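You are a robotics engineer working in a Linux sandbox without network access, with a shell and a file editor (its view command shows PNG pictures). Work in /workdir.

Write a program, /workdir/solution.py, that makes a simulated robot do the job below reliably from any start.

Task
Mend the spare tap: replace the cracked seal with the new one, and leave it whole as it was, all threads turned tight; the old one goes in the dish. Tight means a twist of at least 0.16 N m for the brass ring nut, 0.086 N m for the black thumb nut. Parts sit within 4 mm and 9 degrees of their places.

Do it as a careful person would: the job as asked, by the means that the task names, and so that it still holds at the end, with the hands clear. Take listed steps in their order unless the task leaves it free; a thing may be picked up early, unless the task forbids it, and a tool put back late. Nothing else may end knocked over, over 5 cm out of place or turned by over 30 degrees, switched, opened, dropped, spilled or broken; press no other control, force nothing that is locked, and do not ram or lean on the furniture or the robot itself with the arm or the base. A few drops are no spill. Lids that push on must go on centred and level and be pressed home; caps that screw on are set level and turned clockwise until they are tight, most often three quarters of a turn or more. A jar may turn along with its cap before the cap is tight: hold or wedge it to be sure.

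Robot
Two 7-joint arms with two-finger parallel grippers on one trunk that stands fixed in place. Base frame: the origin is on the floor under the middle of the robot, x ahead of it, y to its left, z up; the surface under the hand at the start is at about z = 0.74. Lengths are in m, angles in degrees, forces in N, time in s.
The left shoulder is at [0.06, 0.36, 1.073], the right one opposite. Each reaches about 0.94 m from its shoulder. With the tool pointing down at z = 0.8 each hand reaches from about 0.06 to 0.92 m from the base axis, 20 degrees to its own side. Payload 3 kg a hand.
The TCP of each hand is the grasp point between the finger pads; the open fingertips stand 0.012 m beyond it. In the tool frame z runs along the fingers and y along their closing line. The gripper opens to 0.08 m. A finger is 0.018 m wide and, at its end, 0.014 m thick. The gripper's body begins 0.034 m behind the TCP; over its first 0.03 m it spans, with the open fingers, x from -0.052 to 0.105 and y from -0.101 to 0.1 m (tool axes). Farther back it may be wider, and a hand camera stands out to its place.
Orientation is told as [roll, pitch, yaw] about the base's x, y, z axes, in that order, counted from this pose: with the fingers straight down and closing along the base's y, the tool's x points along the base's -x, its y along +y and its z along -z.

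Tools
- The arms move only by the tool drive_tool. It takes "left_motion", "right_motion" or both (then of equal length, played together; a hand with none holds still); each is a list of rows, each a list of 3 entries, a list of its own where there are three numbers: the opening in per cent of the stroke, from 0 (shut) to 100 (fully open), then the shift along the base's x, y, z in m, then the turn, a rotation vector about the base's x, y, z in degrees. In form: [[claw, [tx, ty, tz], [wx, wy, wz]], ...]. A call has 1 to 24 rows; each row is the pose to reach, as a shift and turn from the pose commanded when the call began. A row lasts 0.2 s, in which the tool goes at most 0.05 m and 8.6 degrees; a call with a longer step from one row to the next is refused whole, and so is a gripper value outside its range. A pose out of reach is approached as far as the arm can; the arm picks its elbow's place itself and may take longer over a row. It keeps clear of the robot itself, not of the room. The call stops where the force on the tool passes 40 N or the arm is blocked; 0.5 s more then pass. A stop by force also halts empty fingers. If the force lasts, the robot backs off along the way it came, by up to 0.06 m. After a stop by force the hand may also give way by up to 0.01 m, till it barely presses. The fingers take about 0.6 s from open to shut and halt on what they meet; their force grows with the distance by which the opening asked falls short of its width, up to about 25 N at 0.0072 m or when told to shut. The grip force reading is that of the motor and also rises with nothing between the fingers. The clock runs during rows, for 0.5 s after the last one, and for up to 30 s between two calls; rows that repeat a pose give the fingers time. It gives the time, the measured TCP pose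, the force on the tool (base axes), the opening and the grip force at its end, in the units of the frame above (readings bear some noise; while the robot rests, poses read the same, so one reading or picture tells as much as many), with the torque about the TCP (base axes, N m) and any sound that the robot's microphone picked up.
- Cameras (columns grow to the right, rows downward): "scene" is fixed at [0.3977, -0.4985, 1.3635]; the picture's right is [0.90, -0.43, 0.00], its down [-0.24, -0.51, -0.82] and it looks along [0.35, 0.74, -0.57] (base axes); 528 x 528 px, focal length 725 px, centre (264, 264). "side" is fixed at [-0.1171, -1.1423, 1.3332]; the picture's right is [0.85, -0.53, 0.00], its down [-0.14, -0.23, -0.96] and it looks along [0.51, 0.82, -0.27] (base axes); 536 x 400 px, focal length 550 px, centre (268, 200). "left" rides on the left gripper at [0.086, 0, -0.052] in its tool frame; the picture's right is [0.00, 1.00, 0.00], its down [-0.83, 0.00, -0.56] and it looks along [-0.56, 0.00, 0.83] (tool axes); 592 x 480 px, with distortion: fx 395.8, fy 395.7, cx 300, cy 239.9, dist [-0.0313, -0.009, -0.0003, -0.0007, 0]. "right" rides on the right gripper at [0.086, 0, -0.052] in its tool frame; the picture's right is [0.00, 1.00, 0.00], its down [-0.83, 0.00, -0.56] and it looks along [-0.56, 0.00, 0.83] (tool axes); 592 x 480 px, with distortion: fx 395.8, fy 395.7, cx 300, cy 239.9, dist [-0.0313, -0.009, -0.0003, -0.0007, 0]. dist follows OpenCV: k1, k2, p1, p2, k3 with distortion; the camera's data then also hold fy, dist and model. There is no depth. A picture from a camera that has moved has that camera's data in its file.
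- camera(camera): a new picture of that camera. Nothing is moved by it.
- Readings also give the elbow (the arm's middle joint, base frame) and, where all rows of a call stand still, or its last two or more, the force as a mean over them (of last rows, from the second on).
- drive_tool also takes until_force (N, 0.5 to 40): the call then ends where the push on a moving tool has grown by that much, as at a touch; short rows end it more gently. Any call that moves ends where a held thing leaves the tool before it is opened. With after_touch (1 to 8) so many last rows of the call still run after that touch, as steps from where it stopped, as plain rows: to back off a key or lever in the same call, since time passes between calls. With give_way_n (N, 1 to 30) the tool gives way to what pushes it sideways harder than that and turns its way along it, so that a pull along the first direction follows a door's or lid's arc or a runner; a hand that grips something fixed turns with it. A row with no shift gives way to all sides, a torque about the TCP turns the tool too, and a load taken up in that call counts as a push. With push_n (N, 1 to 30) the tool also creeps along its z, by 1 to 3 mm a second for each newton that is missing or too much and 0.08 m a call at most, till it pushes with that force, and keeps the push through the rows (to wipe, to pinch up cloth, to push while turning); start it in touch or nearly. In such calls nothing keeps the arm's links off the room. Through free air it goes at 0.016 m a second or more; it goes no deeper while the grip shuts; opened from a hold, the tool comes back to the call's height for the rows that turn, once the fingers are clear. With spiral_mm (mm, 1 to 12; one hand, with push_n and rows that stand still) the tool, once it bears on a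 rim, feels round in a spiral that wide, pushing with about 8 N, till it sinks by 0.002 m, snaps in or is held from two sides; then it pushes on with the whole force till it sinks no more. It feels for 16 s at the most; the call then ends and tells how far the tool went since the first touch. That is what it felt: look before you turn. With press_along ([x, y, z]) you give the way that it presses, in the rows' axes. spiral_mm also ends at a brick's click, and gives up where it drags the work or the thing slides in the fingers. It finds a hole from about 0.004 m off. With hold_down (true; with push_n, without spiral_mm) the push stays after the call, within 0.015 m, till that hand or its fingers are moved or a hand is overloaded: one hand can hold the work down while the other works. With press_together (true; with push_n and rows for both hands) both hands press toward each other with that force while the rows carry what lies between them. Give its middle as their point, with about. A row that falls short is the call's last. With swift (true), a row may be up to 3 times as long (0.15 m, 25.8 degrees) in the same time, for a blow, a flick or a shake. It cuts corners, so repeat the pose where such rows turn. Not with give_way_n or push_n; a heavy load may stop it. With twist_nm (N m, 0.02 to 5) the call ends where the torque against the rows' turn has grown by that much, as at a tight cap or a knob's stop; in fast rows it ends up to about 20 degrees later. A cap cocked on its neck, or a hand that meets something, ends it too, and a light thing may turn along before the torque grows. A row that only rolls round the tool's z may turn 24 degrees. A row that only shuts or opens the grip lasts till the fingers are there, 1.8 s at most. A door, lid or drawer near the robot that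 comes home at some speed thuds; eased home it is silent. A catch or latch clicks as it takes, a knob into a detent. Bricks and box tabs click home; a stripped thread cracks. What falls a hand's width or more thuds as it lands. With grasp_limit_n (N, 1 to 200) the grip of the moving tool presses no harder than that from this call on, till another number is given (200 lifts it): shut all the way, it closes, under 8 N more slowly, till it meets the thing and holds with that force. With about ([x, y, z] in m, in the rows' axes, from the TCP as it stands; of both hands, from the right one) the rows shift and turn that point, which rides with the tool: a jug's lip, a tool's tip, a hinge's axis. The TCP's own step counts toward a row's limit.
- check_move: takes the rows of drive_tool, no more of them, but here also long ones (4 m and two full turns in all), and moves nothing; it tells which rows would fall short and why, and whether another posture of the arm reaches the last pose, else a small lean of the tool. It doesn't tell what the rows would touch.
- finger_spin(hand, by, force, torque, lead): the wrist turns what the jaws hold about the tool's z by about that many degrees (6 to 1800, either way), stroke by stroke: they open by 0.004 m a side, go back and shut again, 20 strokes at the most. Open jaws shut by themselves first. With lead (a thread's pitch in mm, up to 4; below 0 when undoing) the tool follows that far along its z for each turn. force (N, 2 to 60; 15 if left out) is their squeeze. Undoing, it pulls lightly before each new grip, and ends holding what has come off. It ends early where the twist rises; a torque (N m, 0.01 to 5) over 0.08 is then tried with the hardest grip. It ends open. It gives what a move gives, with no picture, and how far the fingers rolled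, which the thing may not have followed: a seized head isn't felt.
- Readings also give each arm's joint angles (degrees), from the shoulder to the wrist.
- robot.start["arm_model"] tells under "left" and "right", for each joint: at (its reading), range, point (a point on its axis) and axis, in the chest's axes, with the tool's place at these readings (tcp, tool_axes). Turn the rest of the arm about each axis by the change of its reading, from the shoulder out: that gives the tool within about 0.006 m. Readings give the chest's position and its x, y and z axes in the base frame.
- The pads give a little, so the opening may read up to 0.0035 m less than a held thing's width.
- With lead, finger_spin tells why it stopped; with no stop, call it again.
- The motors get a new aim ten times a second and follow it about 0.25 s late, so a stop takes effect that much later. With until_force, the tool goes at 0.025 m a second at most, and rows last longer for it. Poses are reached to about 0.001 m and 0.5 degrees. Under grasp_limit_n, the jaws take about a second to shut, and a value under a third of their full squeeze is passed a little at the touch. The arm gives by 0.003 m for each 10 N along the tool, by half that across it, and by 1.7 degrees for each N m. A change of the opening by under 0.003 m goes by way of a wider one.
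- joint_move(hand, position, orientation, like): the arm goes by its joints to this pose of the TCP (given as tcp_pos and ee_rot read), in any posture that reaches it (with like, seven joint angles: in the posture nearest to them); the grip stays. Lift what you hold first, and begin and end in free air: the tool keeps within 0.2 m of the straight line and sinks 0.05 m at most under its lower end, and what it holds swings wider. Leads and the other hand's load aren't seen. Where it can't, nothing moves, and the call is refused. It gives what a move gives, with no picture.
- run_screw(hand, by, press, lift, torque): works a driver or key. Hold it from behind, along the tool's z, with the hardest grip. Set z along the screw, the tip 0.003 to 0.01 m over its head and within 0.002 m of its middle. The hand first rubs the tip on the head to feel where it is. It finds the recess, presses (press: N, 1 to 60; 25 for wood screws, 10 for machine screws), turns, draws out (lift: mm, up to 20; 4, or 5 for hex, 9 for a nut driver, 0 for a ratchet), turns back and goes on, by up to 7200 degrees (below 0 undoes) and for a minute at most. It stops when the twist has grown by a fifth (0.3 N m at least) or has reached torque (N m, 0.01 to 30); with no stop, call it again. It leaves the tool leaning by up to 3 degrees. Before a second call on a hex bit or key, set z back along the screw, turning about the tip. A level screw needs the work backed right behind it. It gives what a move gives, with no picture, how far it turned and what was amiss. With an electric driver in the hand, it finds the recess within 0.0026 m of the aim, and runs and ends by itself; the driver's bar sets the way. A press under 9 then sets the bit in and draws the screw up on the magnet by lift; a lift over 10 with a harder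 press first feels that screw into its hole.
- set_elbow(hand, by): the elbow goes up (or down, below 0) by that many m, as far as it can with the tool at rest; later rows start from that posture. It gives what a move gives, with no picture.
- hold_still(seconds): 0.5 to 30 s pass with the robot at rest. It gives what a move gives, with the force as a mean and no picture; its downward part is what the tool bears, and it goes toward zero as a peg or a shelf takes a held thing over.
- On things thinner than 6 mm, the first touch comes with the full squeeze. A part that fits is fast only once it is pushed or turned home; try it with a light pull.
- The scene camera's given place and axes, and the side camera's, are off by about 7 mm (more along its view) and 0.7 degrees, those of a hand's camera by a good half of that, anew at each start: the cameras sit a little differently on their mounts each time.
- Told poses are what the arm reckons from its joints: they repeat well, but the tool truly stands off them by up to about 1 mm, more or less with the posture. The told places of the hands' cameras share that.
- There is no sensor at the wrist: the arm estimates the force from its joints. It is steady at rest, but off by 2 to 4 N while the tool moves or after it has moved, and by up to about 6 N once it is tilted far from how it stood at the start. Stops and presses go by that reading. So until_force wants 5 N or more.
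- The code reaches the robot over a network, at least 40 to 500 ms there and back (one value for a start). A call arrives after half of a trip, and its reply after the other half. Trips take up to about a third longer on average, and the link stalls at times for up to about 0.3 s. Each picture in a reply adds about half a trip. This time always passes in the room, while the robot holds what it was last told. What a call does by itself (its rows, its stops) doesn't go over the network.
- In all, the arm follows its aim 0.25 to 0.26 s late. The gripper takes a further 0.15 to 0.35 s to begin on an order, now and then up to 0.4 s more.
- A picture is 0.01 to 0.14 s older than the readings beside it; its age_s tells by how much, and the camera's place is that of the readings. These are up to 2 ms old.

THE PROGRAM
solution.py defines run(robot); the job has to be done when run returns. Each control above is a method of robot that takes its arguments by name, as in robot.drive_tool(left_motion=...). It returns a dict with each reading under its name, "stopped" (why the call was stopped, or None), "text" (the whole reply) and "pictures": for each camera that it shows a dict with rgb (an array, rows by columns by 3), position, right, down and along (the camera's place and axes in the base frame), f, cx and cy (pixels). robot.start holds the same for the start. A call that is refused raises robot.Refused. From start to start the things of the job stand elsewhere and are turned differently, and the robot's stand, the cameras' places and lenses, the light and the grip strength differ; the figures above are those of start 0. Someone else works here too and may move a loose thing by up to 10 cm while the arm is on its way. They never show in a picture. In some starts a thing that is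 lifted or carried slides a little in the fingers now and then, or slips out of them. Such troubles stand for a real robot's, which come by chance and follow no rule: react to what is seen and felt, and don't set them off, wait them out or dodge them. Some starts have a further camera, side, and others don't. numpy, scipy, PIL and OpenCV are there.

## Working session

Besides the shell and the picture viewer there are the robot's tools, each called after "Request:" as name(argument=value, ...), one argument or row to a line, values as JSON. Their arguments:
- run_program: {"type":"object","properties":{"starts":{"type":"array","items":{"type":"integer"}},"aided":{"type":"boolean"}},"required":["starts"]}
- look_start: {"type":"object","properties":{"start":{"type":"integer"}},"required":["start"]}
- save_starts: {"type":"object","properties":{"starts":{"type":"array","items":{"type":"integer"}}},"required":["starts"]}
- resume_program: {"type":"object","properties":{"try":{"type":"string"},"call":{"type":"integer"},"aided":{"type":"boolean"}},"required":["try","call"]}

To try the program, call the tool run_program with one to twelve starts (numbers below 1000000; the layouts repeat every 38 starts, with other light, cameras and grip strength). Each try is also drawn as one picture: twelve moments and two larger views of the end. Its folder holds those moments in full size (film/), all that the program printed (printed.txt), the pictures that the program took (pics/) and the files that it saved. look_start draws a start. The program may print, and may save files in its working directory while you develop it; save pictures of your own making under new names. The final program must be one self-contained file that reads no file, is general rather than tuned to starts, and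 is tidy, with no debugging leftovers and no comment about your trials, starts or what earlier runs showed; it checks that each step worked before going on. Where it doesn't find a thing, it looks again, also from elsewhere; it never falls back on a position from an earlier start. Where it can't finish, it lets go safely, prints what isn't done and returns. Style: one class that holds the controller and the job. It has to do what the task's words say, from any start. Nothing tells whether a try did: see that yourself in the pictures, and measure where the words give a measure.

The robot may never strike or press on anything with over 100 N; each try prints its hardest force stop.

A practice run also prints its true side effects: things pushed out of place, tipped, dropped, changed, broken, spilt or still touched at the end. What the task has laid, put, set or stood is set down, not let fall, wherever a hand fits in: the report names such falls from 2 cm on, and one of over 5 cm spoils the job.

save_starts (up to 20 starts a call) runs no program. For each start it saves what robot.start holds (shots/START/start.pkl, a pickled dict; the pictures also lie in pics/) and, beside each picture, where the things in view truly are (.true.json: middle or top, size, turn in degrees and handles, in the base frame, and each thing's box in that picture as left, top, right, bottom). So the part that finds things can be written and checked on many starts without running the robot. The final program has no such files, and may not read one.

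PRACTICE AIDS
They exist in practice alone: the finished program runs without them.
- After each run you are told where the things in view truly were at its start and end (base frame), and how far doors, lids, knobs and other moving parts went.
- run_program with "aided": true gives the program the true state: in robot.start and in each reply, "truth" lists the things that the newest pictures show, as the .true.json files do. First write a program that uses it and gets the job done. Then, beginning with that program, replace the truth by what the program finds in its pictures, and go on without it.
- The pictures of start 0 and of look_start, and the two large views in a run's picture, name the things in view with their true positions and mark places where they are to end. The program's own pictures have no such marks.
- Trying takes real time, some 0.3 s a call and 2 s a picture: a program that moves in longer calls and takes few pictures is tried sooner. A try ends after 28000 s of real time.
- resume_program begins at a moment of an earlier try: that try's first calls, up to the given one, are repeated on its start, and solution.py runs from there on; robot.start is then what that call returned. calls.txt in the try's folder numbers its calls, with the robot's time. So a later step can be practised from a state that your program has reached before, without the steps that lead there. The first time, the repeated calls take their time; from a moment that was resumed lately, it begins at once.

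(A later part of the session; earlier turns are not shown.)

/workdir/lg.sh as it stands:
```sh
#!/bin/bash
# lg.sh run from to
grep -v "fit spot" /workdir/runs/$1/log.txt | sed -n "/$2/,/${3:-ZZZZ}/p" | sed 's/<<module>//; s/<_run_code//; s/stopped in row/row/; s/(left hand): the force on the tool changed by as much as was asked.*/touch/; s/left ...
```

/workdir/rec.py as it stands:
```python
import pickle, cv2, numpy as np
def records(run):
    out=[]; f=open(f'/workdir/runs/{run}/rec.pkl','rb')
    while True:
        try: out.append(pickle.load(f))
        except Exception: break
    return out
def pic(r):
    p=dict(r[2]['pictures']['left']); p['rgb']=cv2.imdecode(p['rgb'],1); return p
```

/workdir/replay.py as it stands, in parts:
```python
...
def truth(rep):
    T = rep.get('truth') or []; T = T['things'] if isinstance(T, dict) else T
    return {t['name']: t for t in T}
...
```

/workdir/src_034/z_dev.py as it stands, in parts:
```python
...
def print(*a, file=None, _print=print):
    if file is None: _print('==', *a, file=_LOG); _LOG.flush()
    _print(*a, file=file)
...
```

```bash
cd /workdir && W=200 ./lg.sh 038_start32 "take off the spout" "no room" | grep "T spout\|^==\|fit match SPOUT" | awk '/fit match/{if(!f)print; f=1; next} {f=0; print}' | cut -c1-150 | tail -22;  W=200 ./lg.sh 038_start32 "fit the spout" "no room" | cut -c1-150 | head -30
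cat > slides.py <<'E'
import sys,glob,numpy as np
from rec import *
from replay import truth
from scipy.spatial.transform import Rotation as R
names=['new seal','cracked seal','swivel spout','brass ring nut','chrome dome','chrome handle','black thumb nut']
for d in sorted(sum([glob.glob(f'runs/{p}*/rec.pkl') for p in sys.argv[1:]],[])):
    run=d.split('/')[1]; rec=records(run); held=None; T={}
    for i,(n,kw,rep) in enumerate(rec):
        T.update(truth(rep))
        if n!='drive_tool' or 'left_motion' not in kw: continue
        p=np.array(rep['left_tcp_pos']); M=R.from_euler('xyz',rep['left_ee_rot'],degrees=True).as_matrix()
        if kw['left_motion'][0][0]>0: held=None; continue
        if 'grasp_limit_n' in kw:
            k=min((k for k in names if k in T),key=lambda k:np.linalg.norm(np.array(T[k]['centre'])-p)); held=(k,M.T@(np.array(T[k]['centre'])-p),rep['left_grip_width'],T[k].get('tilt')); continue
        if held and held[0] in truth(rep):
            o=M.T@(np.array(T[held[0]]['centre'])-p); dd=(o-held[1])*1e3
            if np.linalg.norm(dd)>3.2:
                print(run,f'#{i}',held[0],np.round(dd.clip(-99,99)),'z',round(p[2]*1e3-740),'tilt',T[held[0]].get('tilt'),'w',round(held[2]*1e3,1),round(rep['left_grip_width']*1e3,1),len(kw['left_motion']),'rows',(rep['stopped'] or '')[:60])
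                held=(held[0],o,*held[2:]) if rep['left_grip_width']>0.003 else None
E
timeout 500 python3 slides.py 032 033 038
```

```text
== take off the spout
 fit match SPOUT [796 113.2 778.9] y-124.6 t0.9 q0.49 d[0.1 -0.8 -2]
 T spout [759 62 814] y-124 t1 f0.777
 T spout [760 62 929] y-124 t1 f0.892
 T spout [744 -40 803] y-120 t1 f0.766
 fit match SPOUT [776.8 13.8 770.1] y-120 t1.1 q0.53 d[0.4 -0.2 -0.5]
 T spout [744 -39 798] y-120 t0 f0.763
 T spout [744 -39 775] y-120 t0 f0.74
 T spout [744 -39 774] y-120 t0 f0.74
 fit match SPOUT [775.8 14.2 739.4] y-119.2 t0 q0.53 d[-0 0.3 -1.5]
== clear round the tap
== take off the old seal
== put the old seal in the dish
== fit the new seal
== fit the spout
== there is no room to take hold of the spout
== fit the spout
== there is no room to take hold of the spout
== Not done: fit the spout; fit the ring nut; fit the dome; fit the handle; fit the thumb nut; see that the old seal is still in the dish
#186 771s set_opening n1 p[734.9 -20.5 911.5] r[-0.1 -0.1 -29.4] F[-1 0 0] Tz-0.26 w80 
#187 773s back_off<withdraw n3 until=20 p[734.8 -20.2 941.4] r[-0.1 -0.1 -29.4] F[-0 1 -0] Tz-0.19 w80 
#188 774s set_opening<withdraw n1 p[734.9 -20 941.1] r[-0.1 -0.1 -29.4] F[0 1 -1] Tz-0.28 w80 
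#189 778s move n20 p[499.5 300.6 1060.3] r[-0.1 -0.3 -0.3] F[-0 1 2] Tz-0.11 w80 
tap [795.8 114 740.9] y0 t0 mount [-2.3 1.3 -5.8] {'handle': '[795.8 114 852.9] y-180 t0', 'spout': '[795.8 114 780.9] y-125 t0'}
== real 1339s cpu 71s sim 778s calls 189
032_start0 #52 chrome dome [ -0.  -0. -43.] z 169 tilt 0 w 27.2 27.2 9 rows 
032_start0 #53 chrome dome [ 99. -99.  81.] z 88 tilt 0 w 27.2 27.2 10 rows 
032_start0 #55 chrome dome [-1.  2. 52.] z 39 tilt 0 w 27.2 27.2 3 rows 
032_start0 #56 chrome dome [-1. -0. 25.] z 14 tilt 0 w 27.2 27.2 7 rows 
032_start0 #82 brass ring nut [-43. -99. -99.] z 170 tilt 0 w 44.4 0.0 17 rows stopped in row 9 (left hand): the held thing left the tool; 
032_start16 #52 chrome dome [ -0.  -0. -43.] z 169 tilt 0 w 27.1 27.1 9 rows 
032_start16 #53 chrome dome [  8. -99.  80.] z 90 tilt 0 w 27.1 27.1 11 rows 
032_start16 #55 chrome dome [-1.  1. 52.] z 40 tilt 0 w 27.1 27.1 3 rows 
032_start16 #56 chrome dome [-1. -0. 25.] z 14 tilt 0 w 27.1 27.1 7 rows 
032_start17 #52 chrome dome [  0.   0. -43.] z 170 tilt 0 w 27.0 27.0 9 rows 
032_start17 #53 chrome dome [ 58. -99.  80.] z 90 tilt 0 w 27.0 27.0 12 rows 
032_start17 #55 chrome dome [-1.  1. 51.] z 40 tilt 0 w 27.0 27.0 3 rows 
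032_start17 #56 chrome dome [ 0. -0. 26.] z 14 tilt 0 w 27.0 27.0 7 rows stopped in row 7 (left hand): the force on the tool changed 
032_start17 #85 brass ring nut [-0.  1. -5.] z 93 tilt 1 w 44.3 44.0 15 rows 
032_start17 #144 new seal [-0.  1. -6.] z 92 tilt 1 w 48.3 47.5 12 rows 
032_start17 #245 chrome handle [  3.  -0. -31.] z 45 tilt 0 w 27.0 0.0 2 rows 
032_start17 #308 black thumb nut [-3.  0. -0.] z 140 tilt 0 w 20.0 20.0 23 rows 
032_start18 #52 chrome dome [ -1.  -0. -43.] z 169 tilt 0 w 27.0 27.0 9 rows 
032_start18 #53 chrome dome [ 92. -99.  80.] z 89 tilt 0 w 27.0 27.0 11 rows 
032_start18 #55 chrome dome [ 0. -1. 52.] z 38 tilt 0 w 27.0 27.0 3 rows 
032_start18 #56 chrome dome [-0.  1. 24.] z 14 tilt 0 w 27.0 27.0 7 rows 
032_start19 #52 chrome dome [ -0.  -0. -43.] z 170 tilt 0 w 27.0 27.0 9 rows 
032_start19 #53 chrome dome [99. 66. 78.] z 90 tilt 0 w 27.0 27.0 9 rows 
032_start19 #55 chrome dome [-1.  0. 50.] z 41 tilt 0 w 27.0 27.0 3 rows 
032_start19 #56 chrome dome [-0. -0. 27.] z 15 tilt 0 w 27.0 27.0 7 rows 
032_start21 #52 chrome dome [  0.  -0. -43.] z 170 tilt 0 w 27.3 27.3 9 rows 
032_start21 #53 chrome dome [ 99. -99.  77.] z 91 tilt 0 w 27.3 27.3 13 rows 
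032_start21 #55 chrome dome [-1.  0. 54.] z 40 tilt 0 w 27.3 27.3 3 rows 
032_start21 #56 chrome dome [-1. -0. 25.] z 15 tilt 0 w 27.3 27.3 7 rows 
032_start22 #52 chrome dome [  0.  -0. -43.] z 169 tilt 0 w 27.0 27.0 9 rows 
032_start22 #53 chrome dome [ 90. -99.  81.] z 89 tilt 0 w 27.0 27.0 12 rows 
032_start22 #55 chrome dome [ 3.  1. 50.] z 39 tilt 0 w 27.0 27.0 3 rows 
032_start22 #56 chrome dome [-1.  0. 25.] z 14 tilt 0 w 27.0 27.0 7 rows 
032_start24 #52 chrome dome [ -0.  -1. -43.] z 169 tilt 0 w 27.0 27.0 9 rows 
032_start24 #53 chrome dome [ -2. -99.  83.] z 89 tilt 0 w 27.0 27.0 12 rows 
032_start24 #55 chrome dome [ 3.  1. 49.] z 38 tilt 0 w 27.0 27.0 3 rows 
032_start24 #56 chrome dome [-1.  0. 24.] z 14 tilt 0 w 27.0 27.0 7 rows 
032_start3 #52 chrome dome [ -0.   1. -43.] z 171 tilt 0 w 27.0 27.0 9 rows 
032_start3 #53 chrome dome [-10. -99.  80.] z 91 tilt 0 w 27.0 27.0 12 rows 
032_start3 #55 chrome dome [-4.  1. 51.] z 41 tilt 0 w 27.0 27.0 3 rows 
032_start3 #56 chrome dome [-1.  0. 25.] z 16 tilt 0 w 27.0 27.0 7 rows 
032_start33 #52 chrome dome [  0.  -0. -42.] z 169 tilt 0 w 26.9 26.9 9 rows 
032_start33 #53 chrome dome [-27.  99.  80.] z 90 tilt 0 w 26.9 26.9 17 rows 
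032_start33 #55 chrome dome [ 2. -1. 50.] z 39 tilt 0 w 26.9 26.9 3 rows 
032_start33 #56 chrome dome [-0. -0. 25.] z 14 tilt 0 w 26.9 26.9 7 rows 
032_start33 #82 brass ring nut [ 1. -1. -6.] z 89 tilt 1 w 44.5 44.1 17 rows 
032_start37 #52 chrome dome [ -1.  -0. -43.] z 169 tilt 0 w 27.1 27.1 9 rows 
032_start37 #53 chrome dome [ 23. -99.  81.] z 88 tilt 0 w 27.1 27.1 13 rows 
032_start37 #55 chrome dome [ 3. -0. 50.] z 38 tilt 0 w 27.1 27.1 3 rows 
032_start37 #56 chrome dome [-1.  1. 25.] z 13 tilt 0 w 27.1 27.1 7 rows 
032_start37 #66 chrome dome [ -0.   8. -75.] z 88 tilt 0 w 46.2 0.0 11 rows stopped in row 11 (left hand): the held thing left the tool;
032_start37 #99 brass ring nut [ 0. -0. -4.] z 92 tilt 2 w 44.3 44.1 13 rows 
032_start74 #52 chrome dome [ -0.   0. -42.] z 169 tilt 0 w 27.0 27.0 9 rows 
032_start74 #53 chrome dome [ 21. -99.  78.] z 90 tilt 0 w 27.0 27.0 13 rows 
032_start74 #55 chrome dome [-0.  0. 51.] z 39 tilt 0 w 27.0 27.0 3 rows 
032_start74 #56 chrome dome [ 0. -0. 24.] z 14 tilt 0 w 27.0 27.0 7 rows 
033_start0 #52 chrome dome [ -1.  -0. -43.] z 169 tilt 0 w 27.2 27.2 9 rows 
033_start0 #53 chrome dome [ 99. -99.  80.] z 89 tilt 0 w 27.2 27.2 10 rows 
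033_start0 #55 chrome dome [-2.  1. 51.] z 39 tilt 0 w 27.2 27.2 3 rows 
033_start0 #56 chrome dome [ 1. -0. 25.] z 14 tilt 0 w 27.2 27.2 7 rows 
033_start0 #81 brass ring nut [  1.   0. -27.] z 136 tilt 0 w 44.4 4.4 12 rows stopped in row 7 (left hand): the force on the tool changed 
033_start19 #52 chrome dome [ -0.   0. -43.] z 170 tilt 0 w 27.0 27.0 9 rows 
033_start19 #53 chrome dome [99. 67. 80.] z 89 tilt 0 w 27.0 27.0 9 rows 
033_start19 #55 chrome dome [ 0.  0. 50.] z 39 tilt 0 w 27.0 27.0 3 rows 
033_start19 #56 chrome dome [-1. -0. 24.] z 15 tilt 0 w 27.0 27.0 7 rows 
033_start22 #52 chrome dome [  0.  -0. -43.] z 170 tilt 0 w 27.0 27.0 9 rows 
033_start22 #53 chrome dome [ 99. -99.  79.] z 90 tilt 0 w 27.0 27.0 12 rows 
033_start22 #55 chrome dome [ 4.  3. 51.] z 39 tilt 0 w 27.0 27.0 3 rows 
033_start22 #56 chrome dome [ 0.  0. 24.] z 15 tilt 0 w 27.0 27.0 7 rows 
033_start3 #52 chrome dome [ -0.  -0. -43.] z 170 tilt 0 w 27.0 27.0 9 rows 
033_start3 #53 chrome dome [ 96. -99.  81.] z 90 tilt 0 w 27.0 27.0 9 rows 
033_start3 #55 chrome dome [-4. -2. 54.] z 40 tilt 0 w 27.0 27.0 3 rows 
033_start3 #56 chrome dome [-0.  1. 25.] z 15 tilt 0 w 27.0 27.0 7 rows 
033_start3 #289 black thumb nut [-3. -1. -0.] z 140 tilt 0 w 20.0 20.0 23 rows 
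033_start3 #293 black thumb nut [-3. -1.  0.] z 139 tilt 0 w 19.7 20.0 23 rows 
033_start3 #297 black thumb nut [-3. -1. -0.] z 140 tilt 0 w 19.7 19.7 23 rows 
033_start39 #52 chrome dome [  0.  -0. -44.] z 169 tilt 0 w 26.9 26.9 9 rows 
033_start39 #53 chrome dome [ 70. -99.  81.] z 89 tilt 0 w 26.9 26.9 10 rows 
033_start39 #55 chrome dome [-1. -0. 51.] z 38 tilt 0 w 26.9 26.9 3 rows 
033_start39 #56 chrome dome [ 2.  1. 25.] z 14 tilt 0 w 26.9 26.9 7 rows 
033_start42 #52 chrome dome [ -1.   0. -44.] z 170 tilt 0 w 27.0 27.0 9 rows 
033_start42 #53 chrome dome [ 99. -99.  81.] z 89 tilt 0 w 27.0 27.0 12 rows 
033_start42 #55 chrome dome [ 2.  1. 50.] z 39 tilt 0 w 27.0 27.0 3 rows 
033_start42 #56 chrome dome [-0. -0. 25.] z 14 tilt 0 w 27.0 27.0 7 rows 
033_start42 #82 brass ring nut [-0. -1. -6.] z 91 tilt 0 w 44.2 43.9 16 rows 
033_start42 #155 new seal [ 4.  0. -4.] z 171 tilt 2 w 47.9 47.3 10 rows 
033_start45 #52 chrome dome [ -0.  -0. -43.] z 169 tilt 0 w 27.3 27.3 9 rows 
033_start45 #53 chrome dome [ 99. -99.  80.] z 88 tilt 0 w 27.3 27.3 10 rows 
033_start45 #55 chrome dome [-1. -1. 52.] z 38 tilt 0 w 27.3 27.3 3 rows 
033_start45 #56 chrome dome [-1.  0. 24.] z 14 tilt 0 w 27.3 27.3 7 rows 
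033_start47 #52 chrome dome [  0.  -1. -44.] z 171 tilt 0 w 27.1 27.1 9 rows 
033_start47 #53 chrome dome [99.  1. 80.] z 90 tilt 0 w 27.1 27.1 9 rows 
033_start47 #55 chrome dome [-2. -1. 57.] z 40 tilt 0 w 27.1 27.1 3 rows 
033_start47 #56 chrome dome [-1.  0. 25.] z 15 tilt 0 w 27.1 27.1 7 rows 
033_start49 #52 chrome dome [ -0.   0. -44.] z 170 tilt 0 w 27.0 27.0 9 rows 
033_start49 #53 chrome dome [-99. -99.  80.] z 90 tilt 0 w 27.0 27.0 14 rows 
033_start49 #55 chrome dome [-1.  2. 48.] z 39 tilt 0 w 27.0 27.0 3 rows 
033_start49 #56 chrome dome [-1. -1. 24.] z 14 tilt 0 w 27.0 27.0 7 rows 
033_start50 #52 chrome dome [ -0.  -0. -44.] z 170 tilt 0 w 26.9 26.9 9 rows 
033_start50 #53 chrome dome [81. 99. 83.] z 88 tilt 0 w 26.9 26.9 16 rows 
033_start50 #55 chrome dome [-1. -0. 50.] z 39 tilt 0 w 26.9 26.9 3 rows 
033_start50 #56 chrome dome [ 0. -0. 25.] z 14 tilt 0 w 26.9 26.9 7 rows 
033_start58 #52 chrome dome [ -0.  -0. -44.] z 169 tilt 0 w 27.0 27.0 9 rows 
033_start58 #53 chrome dome [ 69. -99.  80.] z 88 tilt 0 w 27.0 27.0 13 rows 
033_start58 #55 chrome dome [-3.  0. 56.] z 39 tilt 0 w 27.0 27.0 3 rows 
033_start58 #56 chrome dome [-2.  1. 25.] z 14 tilt 0 w 27.0 27.0 7 rows 
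033_start58 #181 brass ring nut [-0.  0. -3.] z 112 tilt 0 w 44.3 44.3 24 rows 
033_start61 #52 chrome dome [ -1.  -1. -43.] z 170 tilt 0 w 27.2 27.2 9 rows 
033_start61 #53 chrome dome [ 90. -99.  79.] z 90 tilt 0 w 27.2 27.2 10 rows 
033_start61 #55 chrome dome [-1. -0. 52.] z 39 tilt 0 w 27.2 27.2 3 rows 
033_start61 #56 chrome dome [-1. -0. 25.] z 15 tilt 0 w 27.2 27.2 7 rows stopped in row 7 (left hand): the force on the tool changed 
038_start25 #52 chrome dome [  0.   0. -43.] z 170 tilt 0 w 26.9 26.9 9 rows 
038_start25 #53 chrome dome [-99.  99.  99.] z 45 tilt 0 w 26.9 26.9 14 rows 
038_start25 #55 chrome dome [1. 1. 4.] z 38 tilt 0 w 26.9 26.9 2 rows 
038_start25 #56 chrome dome [ 1.  2. 23.] z 15 tilt 0 w 26.9 26.9 7 rows 
038_start25 #232 chrome dome [-0. -1. -5.] z 44 tilt 0 w 45.3 45.1 2 rows 
038_start25 #233 chrome dome [-13.  92. -62.] z 93 tilt 153 w 45.3 0.0 13 rows stopped in row 7 (left hand): the held thing left the tool; 
038_start26 #52 chrome dome [ -0.  -0. -43.] z 170 tilt 0 w 27.0 27.0 9 rows 
038_start26 #53 chrome dome [ 99. -99.  99.] z 44 tilt 0 w 27.0 27.0 17 rows 
038_start26 #55 chrome dome [2. 2. 8.] z 38 tilt 0 w 27.0 27.0 2 rows 
038_start26 #56 chrome dome [-1. -0. 24.] z 14 tilt 0 w 27.0 27.0 7 rows 
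038_start26 #98 swivel spout [-0.  1. -3.] z 62 tilt 8 w 16.6 16.6 19 rows 
038_start27 #52 chrome dome [ -1.   0. -43.] z 169 tilt 0 w 27.0 27.0 9 rows 
038_start27 #53 chrome dome [99. 18. 99.] z 44 tilt 0 w 27.0 27.0 10 rows 
038_start27 #55 chrome dome [-2.  2.  8.] z 39 tilt 0 w 27.0 27.0 2 rows 
038_start27 #56 chrome dome [-0. -0. 24.] z 14 tilt 0 w 27.0 27.0 7 rows 
038_start28 #52 chrome dome [  0.  -0. -43.] z 169 tilt 0 w 27.2 27.2 9 rows 
038_start28 #53 chrome dome [99. 99. 99.] z 44 tilt 0 w 27.2 27.2 19 rows 
038_start28 #55 chrome dome [-4.  5. 11.] z 38 tilt 0 w 27.2 27.2 2 rows 
038_start28 #56 chrome dome [ 0.  1. 25.] z 14 tilt 0 w 27.2 27.2 7 rows 
038_start29 #52 chrome dome [ -0.  -0. -43.] z 170 tilt 0 w 27.2 27.2 9 rows 
038_start29 #53 chrome dome [76. 99. 99.] z 45 tilt 0 w 27.2 27.2 12 rows 
038_start29 #55 chrome dome [ 0. -1.  7.] z 38 tilt 0 w 27.2 27.2 2 rows 
038_start29 #56 chrome dome [-1. -0. 25.] z 15 tilt 0 w 27.2 27.2 7 rows 
038_start30 #52 chrome dome [ -0.   0. -43.] z 169 tilt 0 w 27.1 27.1 9 rows 
038_start30 #53 chrome dome [ 99. -99.  99.] z 44 tilt 0 w 27.1 27.1 19 rows 
038_start30 #55 chrome dome [-0. -1.  4.] z 38 tilt 0 w 27.1 27.1 2 rows 
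038_start30 #56 chrome dome [-1. -1. 24.] z 15 tilt 0 w 27.1 27.1 7 rows 
038_start30 #289 black thumb nut [ 3. -0. -0.] z 139 tilt 0 w 20.1 19.8 23 rows 
038_start30 #297 black thumb nut [ 4. -0. -0.] z 138 tilt 0 w 19.8 19.8 23 rows 
038_start32 #52 chrome dome [ -0.  -0. -43.] z 170 tilt 0 w 27.0 27.0 9 rows 
038_start32 #53 chrome dome [99. 29. 99.] z 45 tilt 0 w 27.0 27.0 10 rows 
038_start32 #55 chrome dome [-0. -0.  8.] z 39 tilt 0 w 27.0 27.0 2 rows 
038_start32 #56 chrome dome [-1. -0. 24.] z 15 tilt 0 w 27.0 27.0 7 rows 
038_start34 #52 chrome dome [ -0.   0. -43.] z 170 tilt 0 w 27.1 27.1 9 rows 
038_start34 #53 chrome dome [99. 63. 99.] z 44 tilt 0 w 27.1 27.1 11 rows 
038_start34 #55 chrome dome [ 0. -1.  6.] z 38 tilt 0 w 27.1 27.1 2 rows 
038_start34 #56 chrome dome [-1.  0. 25.] z 14 tilt 0 w 27.1 27.1 7 rows stopped in row 7 (left hand): the force on the tool changed 
038_start34 #186 brass ring nut [-0.  0. -4.] z 112 tilt 0 w 44.4 44.4 24 rows 
038_start35 #52 chrome dome [ -0.   0. -44.] z 169 tilt 0 w 27.2 27.2 9 rows 
038_start35 #53 chrome dome [99. 95. 99.] z 44 tilt 0 w 27.2 27.2 17 rows 
038_start35 #55 chrome dome [-5.  7. 11.] z 38 tilt 0 w 27.2 27.2 2 rows 
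038_start35 #56 chrome dome [ 0.  0. 24.] z 14 tilt 0 w 27.2 27.2 7 rows 
038_start35 #193 brass ring nut [-38.  59. -99.] z 150 tilt 0 w 44.5 0.0 13 rows stopped in row 9 (left hand): the held thing left the tool; 
038_start46 #52 chrome dome [ -0.  -0. -43.] z 169 tilt 0 w 27.0 27.0 9 rows 
038_start46 #53 chrome dome [ 99. -99.  99.] z 44 tilt 0 w 27.0 27.0 13 rows 
038_start46 #55 chrome dome [-1.  1.  9.] z 38 tilt 0 w 27.0 27.0 2 rows 
038_start46 #56 chrome dome [-1. -0. 24.] z 14 tilt 0 w 27.0 27.0 7 rows 
038_start60 #52 chrome dome [  0.   0. -42.] z 169 tilt 0 w 26.9 26.9 9 rows 
038_start60 #53 chrome dome [99. 75. 99.] z 45 tilt 0 w 26.9 26.9 11 rows 
038_start60 #55 chrome dome [1. 1. 7.] z 39 tilt 0 w 26.9 26.9 2 rows 
038_start60 #56 chrome dome [-1. -0. 24.] z 15 tilt 0 w 26.9 26.9 7 rows 
038_start85 #52 chrome dome [ -0.   0. -43.] z 169 tilt 0 w 27.3 27.3 9 rows 
038_start85 #53 chrome dome [ 99. -84.  99.] z 44 tilt 0 w 27.3 27.3 13 rows 
038_start85 #55 chrome dome [ 1. -1.  6.] z 39 tilt 0 w 27.3 27.3 2 rows 
038_start85 #56 chrome dome [-0.  1. 24.] z 15 tilt 0 w 27.3 27.3 7 rows stopped in row 7 (left hand): the force on the tool changed 
```

```bash
cd /workdir && ls && wc -l src/*.py && cat mk.sh && sed -n 1,260p src/c_job.py
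```

```text
a.pkl
a.txt
b.pkl
b.txt
base.py
base2.py
cal.pkl
cal1.pkl
core.py
corr1.npy
drops.py
e1.py
e10.py
e11.py
e12.py
e13.py
e14.py
e15.py
e16.py
e17.py
e18.py
e19.py
e2.py
e3.py
e4.py
e5.py
e6.py
e7.py
e8.py
e9.py
geo.py
hv.pkl
kin.py
lg.sh
m.png
mapv.py
mk.sh
mont.py
o1.txt
o2.txt
pics
rec.py
replay.py
rot.py
runs
scores.py
shots
slides.py
solution.py
src
src_030
src_032
src_034
start0
sub.py
summ.py
t1.py
t10.py
t11.py
t12.py
t13.py
t14.py
t15.py
t16.py
t17.py
t18.py
t19.py
t2.py
t20.py
t21.py
t3.py
t4.py
t5.py
t6.py
t7.py
t8.py
t9.py
tmp.png
tv.pkl
v
vt.py
  333 src/a_geom.py
  135 src/b_models.py
  998 src/c_job.py
   12 src/y_exp.py
   31 src/y_stress.py
    5 src/y_survey.py
   37 src/y_thumb.py
   63 src/z_dev.py
 1614 total
#!/bin/bash
cd /workdir
cat src/a_geom.py src/b_models.py src/c_job.py > core.py
if [ "$1" = final ]; then cp core.py solution.py; else cat core.py src/z_dev.py $1 > solution.py; fi
python3 -m pyflakes core.py 2>/dev/null; python3 -c "import core"


# ---------------------------------------------------------------- the controller and the job

TABLE_HEIGHT = 0.74
SHOULDER = np.array([0.06, 0.36, 1.073])
WRIST_HEIGHT = 0.207
WRIST_OFFSET = 0.088
REACH = 0.711
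LEEWAY = 0.42
STROKE = 0.08
TOUCH = 7.0
PLAIN_TWIST = 0.5
HOVER = 0.075
CLEAR = 0.155
TRAVEL = 0.2
STRIDE = 0.025
ATTEMPTS = 6
# Hand places (from the tap's foot) and yaws from which the camera sees the bench.
LOOKOUTS = [((-0.17, -0.10, 0.26), 0), ((-0.19, 0.09, 0.29), 0), ((-0.17, 0.28, 0.26), 0),
            ((-0.05, 0.26, 0.25), 0), ((-0.09, 0.22, 0.25), -90), ((-0.09, -0.07, 0.25), -90),
            ((-0.09, 0.0, 0.25), -180)]


def bearing(place):
    """The direction from the left shoulder to a place."""
    return np.degrees(np.arctan2(place[1] - SHOULDER[1], place[0] - SHOULDER[0]))


class TapMender:
    def __init__(self, robot):
        self.robot = robot
        self.reading = robot.start
        self.aim = self.hand()
        self.claw = 100.0
        self.mount = pose()
        self.grey = None
        self.tap = None
        self.home = {}
        self.first_seen = {}
        self.mounted = {}
        self.lying = {}
        self.lost = {}
        self.astray = []
        self.held = None
        self.grasp = None
        self.hold = None
        self.clutter = np.zeros((0, 3))
        self.ground = None
        self.bench = None
        self.brink = None
        self.reserved = {}

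    # ------------------------------------------------------------ moving

    def hand(self):
        measured = pose(self.reading["left_tcp_pos"])
        measured[:3, :3] = Rotation.from_euler("xyz", self.reading["left_ee_rot"], degrees=True).as_matrix()
        return measured

    def width(self):
        return self.reading["left_grip_width"]

    def drive(self, poses, **options):
        """Run through the poses; gives the reason if the arm stopped on the way."""
        for first in range(0, len(poses), 24):
            batch = poses[first:first + 24]
            rows = [[self.claw, (p[:3, 3] - self.aim[:3, 3]).tolist(), rotation_between(self.aim, p).tolist()]
                    for p in batch]
            self.reading = self.robot.drive_tool(left_motion=rows, **options)
            self.aim = batch[-1]
            if self.reading["stopped"]:
                measured = self.hand()
                nearest = min(batch, key=lambda p: sum(gap(p, measured)))
                self.aim = raised(nearest, measured[2, 3] - nearest[2, 3])
                if gap(self.aim, measured)[0] > 3 or "measured one" in self.reading["stopped"]:
                    self.aim = measured
                break
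        self.check_hold()
        return self.reading["stopped"]

    def check_hold(self):
        if self.held and self.width() < self.hold.least:
            name, self.lost[self.held] = self.held, self.held_pose()
            self.held = None
            raise RuntimeError(f"the {name} slipped out of the fingers")

    def move(self, *targets):
        """Go through free air, and let the measured pose correct the reckoning of the aim."""
        stops = [self.aim, *targets]
        stopped = self.drive([p for a, b in zip(stops, stops[1:]) for p in course(a, b)] + [targets[-1]])
        measured = self.hand()
        distance, angle = gap(self.aim, measured)
        if stopped or distance > 8 or angle > 5:
            self.aim = measured
            raise RuntimeError(f"the hand did not get there: {stopped or 'out of reach'}")
        share = 1.0 if distance > 1.2 or angle > 0.8 else 0.3
        error = np.r_[measured[:3, 3] - self.aim[:3, 3], np.radians(rotation_between(self.aim, measured))]
        self.aim = nudged(self.aim, share * error)

    def feel(self, target, stride=4 * MM):
        """Go slowly, and stop at a touch; tells whether there was one."""
        return bool(self.drive(course(self.aim, target, stride), until_force=TOUCH))

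    def travel(self, target):
        """Go over the things on the bench to a pose; a held part stays low, where a slip does least harm."""
        if (tilt_of(self.aim) > 35) != (tilt_of(target) > 35):
            via = pose(self.tap[:3, 3] + [-0.12, 0.05, TRAVEL], 40)
            start, end = (raised(p, max(0, via[2, 3] - p[2, 3])) for p in (self.aim, target))
            return self.move(start, via, end, target)
        path = [self.aim, *course(self.aim, target, STRIDE)]
        body = hand_points(max(self.width(), self.claw * STROKE / 100))
        if self.held:
            path = [raised(p, min(self.aim[2, 3], target[2, 3]) - p[2, 3]) for p in path]
            body = np.vstack([body, placed(np.linalg.inv(self.grasp), THINGS[self.held].model[:, :3])])
        points = np.array([placed(p, body) for p in path])
        lacking = (self.obstacles()[..., -1][cells(points)] - points[..., 2]).max(1).clip(0)
        steps = np.arange(len(path))
        rises = (lacking - STRIDE * np.abs(steps[:, None] - steps)).max(1)
        return self.move(*[raised(p, rise) for p, rise in zip(path, rises)], target)

    def carrying_height(self):
        """A height over the table that clears every loose thing, wherever it may have been moved."""
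        return HOVER if "spout" in self.lying else 0.03

    def set_opening(self, opening):
        self.claw = float(np.clip(100 * opening / STROKE, 0, 100))
        self.drive([self.aim])

    def shut(self):
        self.claw = 0.0
        self.drive([self.aim], grasp_limit_n=200)

    def close_on(self, name, hold, where):
        """Shut the fingers on a part that is at this pose."""
        self.shut()
        self.lying.pop(name, None)
        self.mounted.pop(name, None)
        if not hold.least < self.width() < hold.most:
            width, self.lost[name] = self.width(), where
            self.set_opening(max(hold.open, width + 8 * MM))
            raise RuntimeError(f"the fingers shut at {width / MM:.0f} mm, not on the {name}")
        self.held, self.hold = name, hold
        self.grasp = np.linalg.inv(where) @ self.hand()
        self.reserved.pop(name, None)

    def let_go(self):
        """Open the fingers; gives the pose at which the part is left."""
        where, self.held = self.held_pose(), None
        self.set_opening(self.hold.open)
        return where

    def held_pose(self):
        return self.hand() @ np.linalg.inv(self.grasp)

    def move_right_hand_aside(self):
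        way = np.array([0.45, -0.42, 1.12]) - self.reading["right_tcp_pos"]
        count = int(np.linalg.norm(way) / 0.04) + 1
        rows = [[100, (way * (k + 1) / count).tolist(), [0, 0, 0]] for k in range(count)]
        self.reading = self.robot.drive_tool(right_motion=rows)

    # ------------------------------------------------------------ seeing

    def look(self):
        reply = self.robot.camera(camera="left")
        self.reading = {**self.reading, **reply}
        self.check_hold()
        view = make_view(reply["pictures"]["left"])
        view.camera = view.told @ self.mount
        if not self.held:
            for finger in fingers(self.width()):
                outline = cv2.convexHull(project(view, placed(self.hand(), finger)).astype(np.int32))
                cv2.fillConvexPoly(view.clear, outline, 0)
            view.clear = cv2.erode(view.clear, np.ones((9, 9)))
        return view

    def has_hue(self, view, name, where):
        """Whether a coloured thing shows its own colour here; any other must not show the new seal's."""
        if name not in HUES:
            return not self.has_hue(view, "new seal", where)
        hue, points = HUES[name]
        tints = sample(view.colour, project(view, placed(where, points * MM)))[:, 1:] - self.grey
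        return np.mean((tints @ hue > 0.08) & (unit(tints) @ hue > 0.8)) > 0.35

    @staticmethod
    def match(view, name, guess, spread):
        """A thing's best fit near a guess, and its score; a hexagon is tried at several turns."""
        spec = THINGS[name]
        spread = (*spread[:5], spread[5] * bool(spec.turn))
        yaws = (0, 15, -15, 30) if spec.turn == 60 else (0,)
        return best([fit([view], shape, guess @ pose(yaw=yaw), spread) for yaw in yaws for shape in spec.shapes])

    def refine(self, view, name, guess, spread):
        """Like match, but with the thing farther off or tilted if that fits clearly better."""
        near = self.match(view, name, guess, spread)
        far, _ = self.match(view, name, guess, (3, 3, 3, 7, 7, 5))
        far = self.match(view, name, far, (1, 1, 1, 2, 2, 2))
        return far if far[1] > near[1] + 0.04 else near

    @staticmethod
    def pointing(views, name, where):
        """The pose of the spout or handle, turned about its hub to where its arm shows best."""
        return best([fit(views, THINGS[name].arm, where @ pose(yaw=yaw), (0, 0, 0, 0, 0, 4))
                     for yaw in range(0, 360, 12)])[0]

    def resembles(self, view, name, where):
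        """Whether a fit also has the thing's colour and its arm."""
        arm = THINGS[name].arm
        return self.has_hue(view, name, where) and (
            arm is None or fit([view], arm, where, (0.5, 0.5, 0.5, 0, 0, 0.5), search=False)[1] > 0.22)

    def floor(self, name, where):
        """Height of what lies under a thing: the plate, the dish or the table."""
        supports = [(self.tap, (50, 65), PLATE_TOP)]
        if name != "dish" and "dish" in self.lying:
            supports.append((self.lying["dish"], (45, 38), DISH_FLOOR))
        return self.tap[2, 3] + sum(height for support, half, height in supports
                                    if (np.abs(placed(np.linalg.inv(support), where[:3, 3])[:2]) / MM < half).all())

    def spot(self, view, name, centre, radius):
        """Poses and scores of what looks like this thing lying near centre, best first."""
        spec = THINGS[name]
        yaws = [0] if name == "spout" else np.arange(0, max(spec.turn, 1), 4)
        guesses = scan(view, spec.model, np.r_[centre[:2], self.tap[2, 3]], radius, yaws, 6)
        if np.linalg.norm(centre[:2] - self.tap[:2, 3]) < radius + 0.05:
            guesses += scan(view, spec.model, self.tap[:3, 3] + PLATE_TOP * UP, 0.08, yaws, 2)
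        if name == "spout":
            guesses = [self.pointing([view], name, guess) for guess in guesses[:3]]
        found = [best([fit([view], shape, guess, (1.5, 1.5, 0.7, 0, 0, 2 * bool(spec.turn))) for shape in spec.shapes])
                 for guess in guesses]
        found = [(where, score) for where, score in found
                 if score > 0.22 and self.resembles(view, name, where) and not self.taken(name, where)]
        return sorted(found, key=lambda result: -result[1])

    def verify(self, view, name, guess):
        """The pose of a thing that lies at the guess, flat or propped up on something; else None."""
        level = pose([*guess[:2, 3], self.floor(name, guess)], yaw_of(guess))
        where, score = self.match(view, name, level, (3, 3, 0.7, 0, 0, 4))
        propped, propped_score = self.refine(view, name, guess, (2, 2, 2, 3, 3, 3))
        sunk = placed(propped, THINGS[name].model[:, :3])[:, 2].min() < self.tap[2, 3] - 3 * MM
        if tilt_of(propped) > 7 and propped_score > score + 0.08 and not sunk:
            where, score = propped, propped_score
        else:
            where[2, 3] = level[2, 3]
        return where if score > THINGS[name].score and self.resembles(view, name, where) else None

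    def confirm(self, view, name, guess):
        """The pose of a thing that lies at the guess or has been moved a little way, or None."""
        where = self.verify(view, name, guess)
        if where is None:
            others = [self.verify(view, name, other) for other, _ in self.spot(view, name, guess[:3, 3], 0.12)[:3]]
            where = next((other for other in others if other is not None), None)
        return where

    def taken(self, name, where):
        """Whether something else is known to be at this place, which a thing's own colour overrules."""
        others = [other for key, other in {**self.lying, "tap": self.tap}.items() if key not in (name, "dish")]
        return name not in HUES and (self.ground.query(where[:2, 3])[0] > 0.065
                                     or any(np.linalg.norm((other - where)[:2, 3]) < 0.02 for other in others))
```

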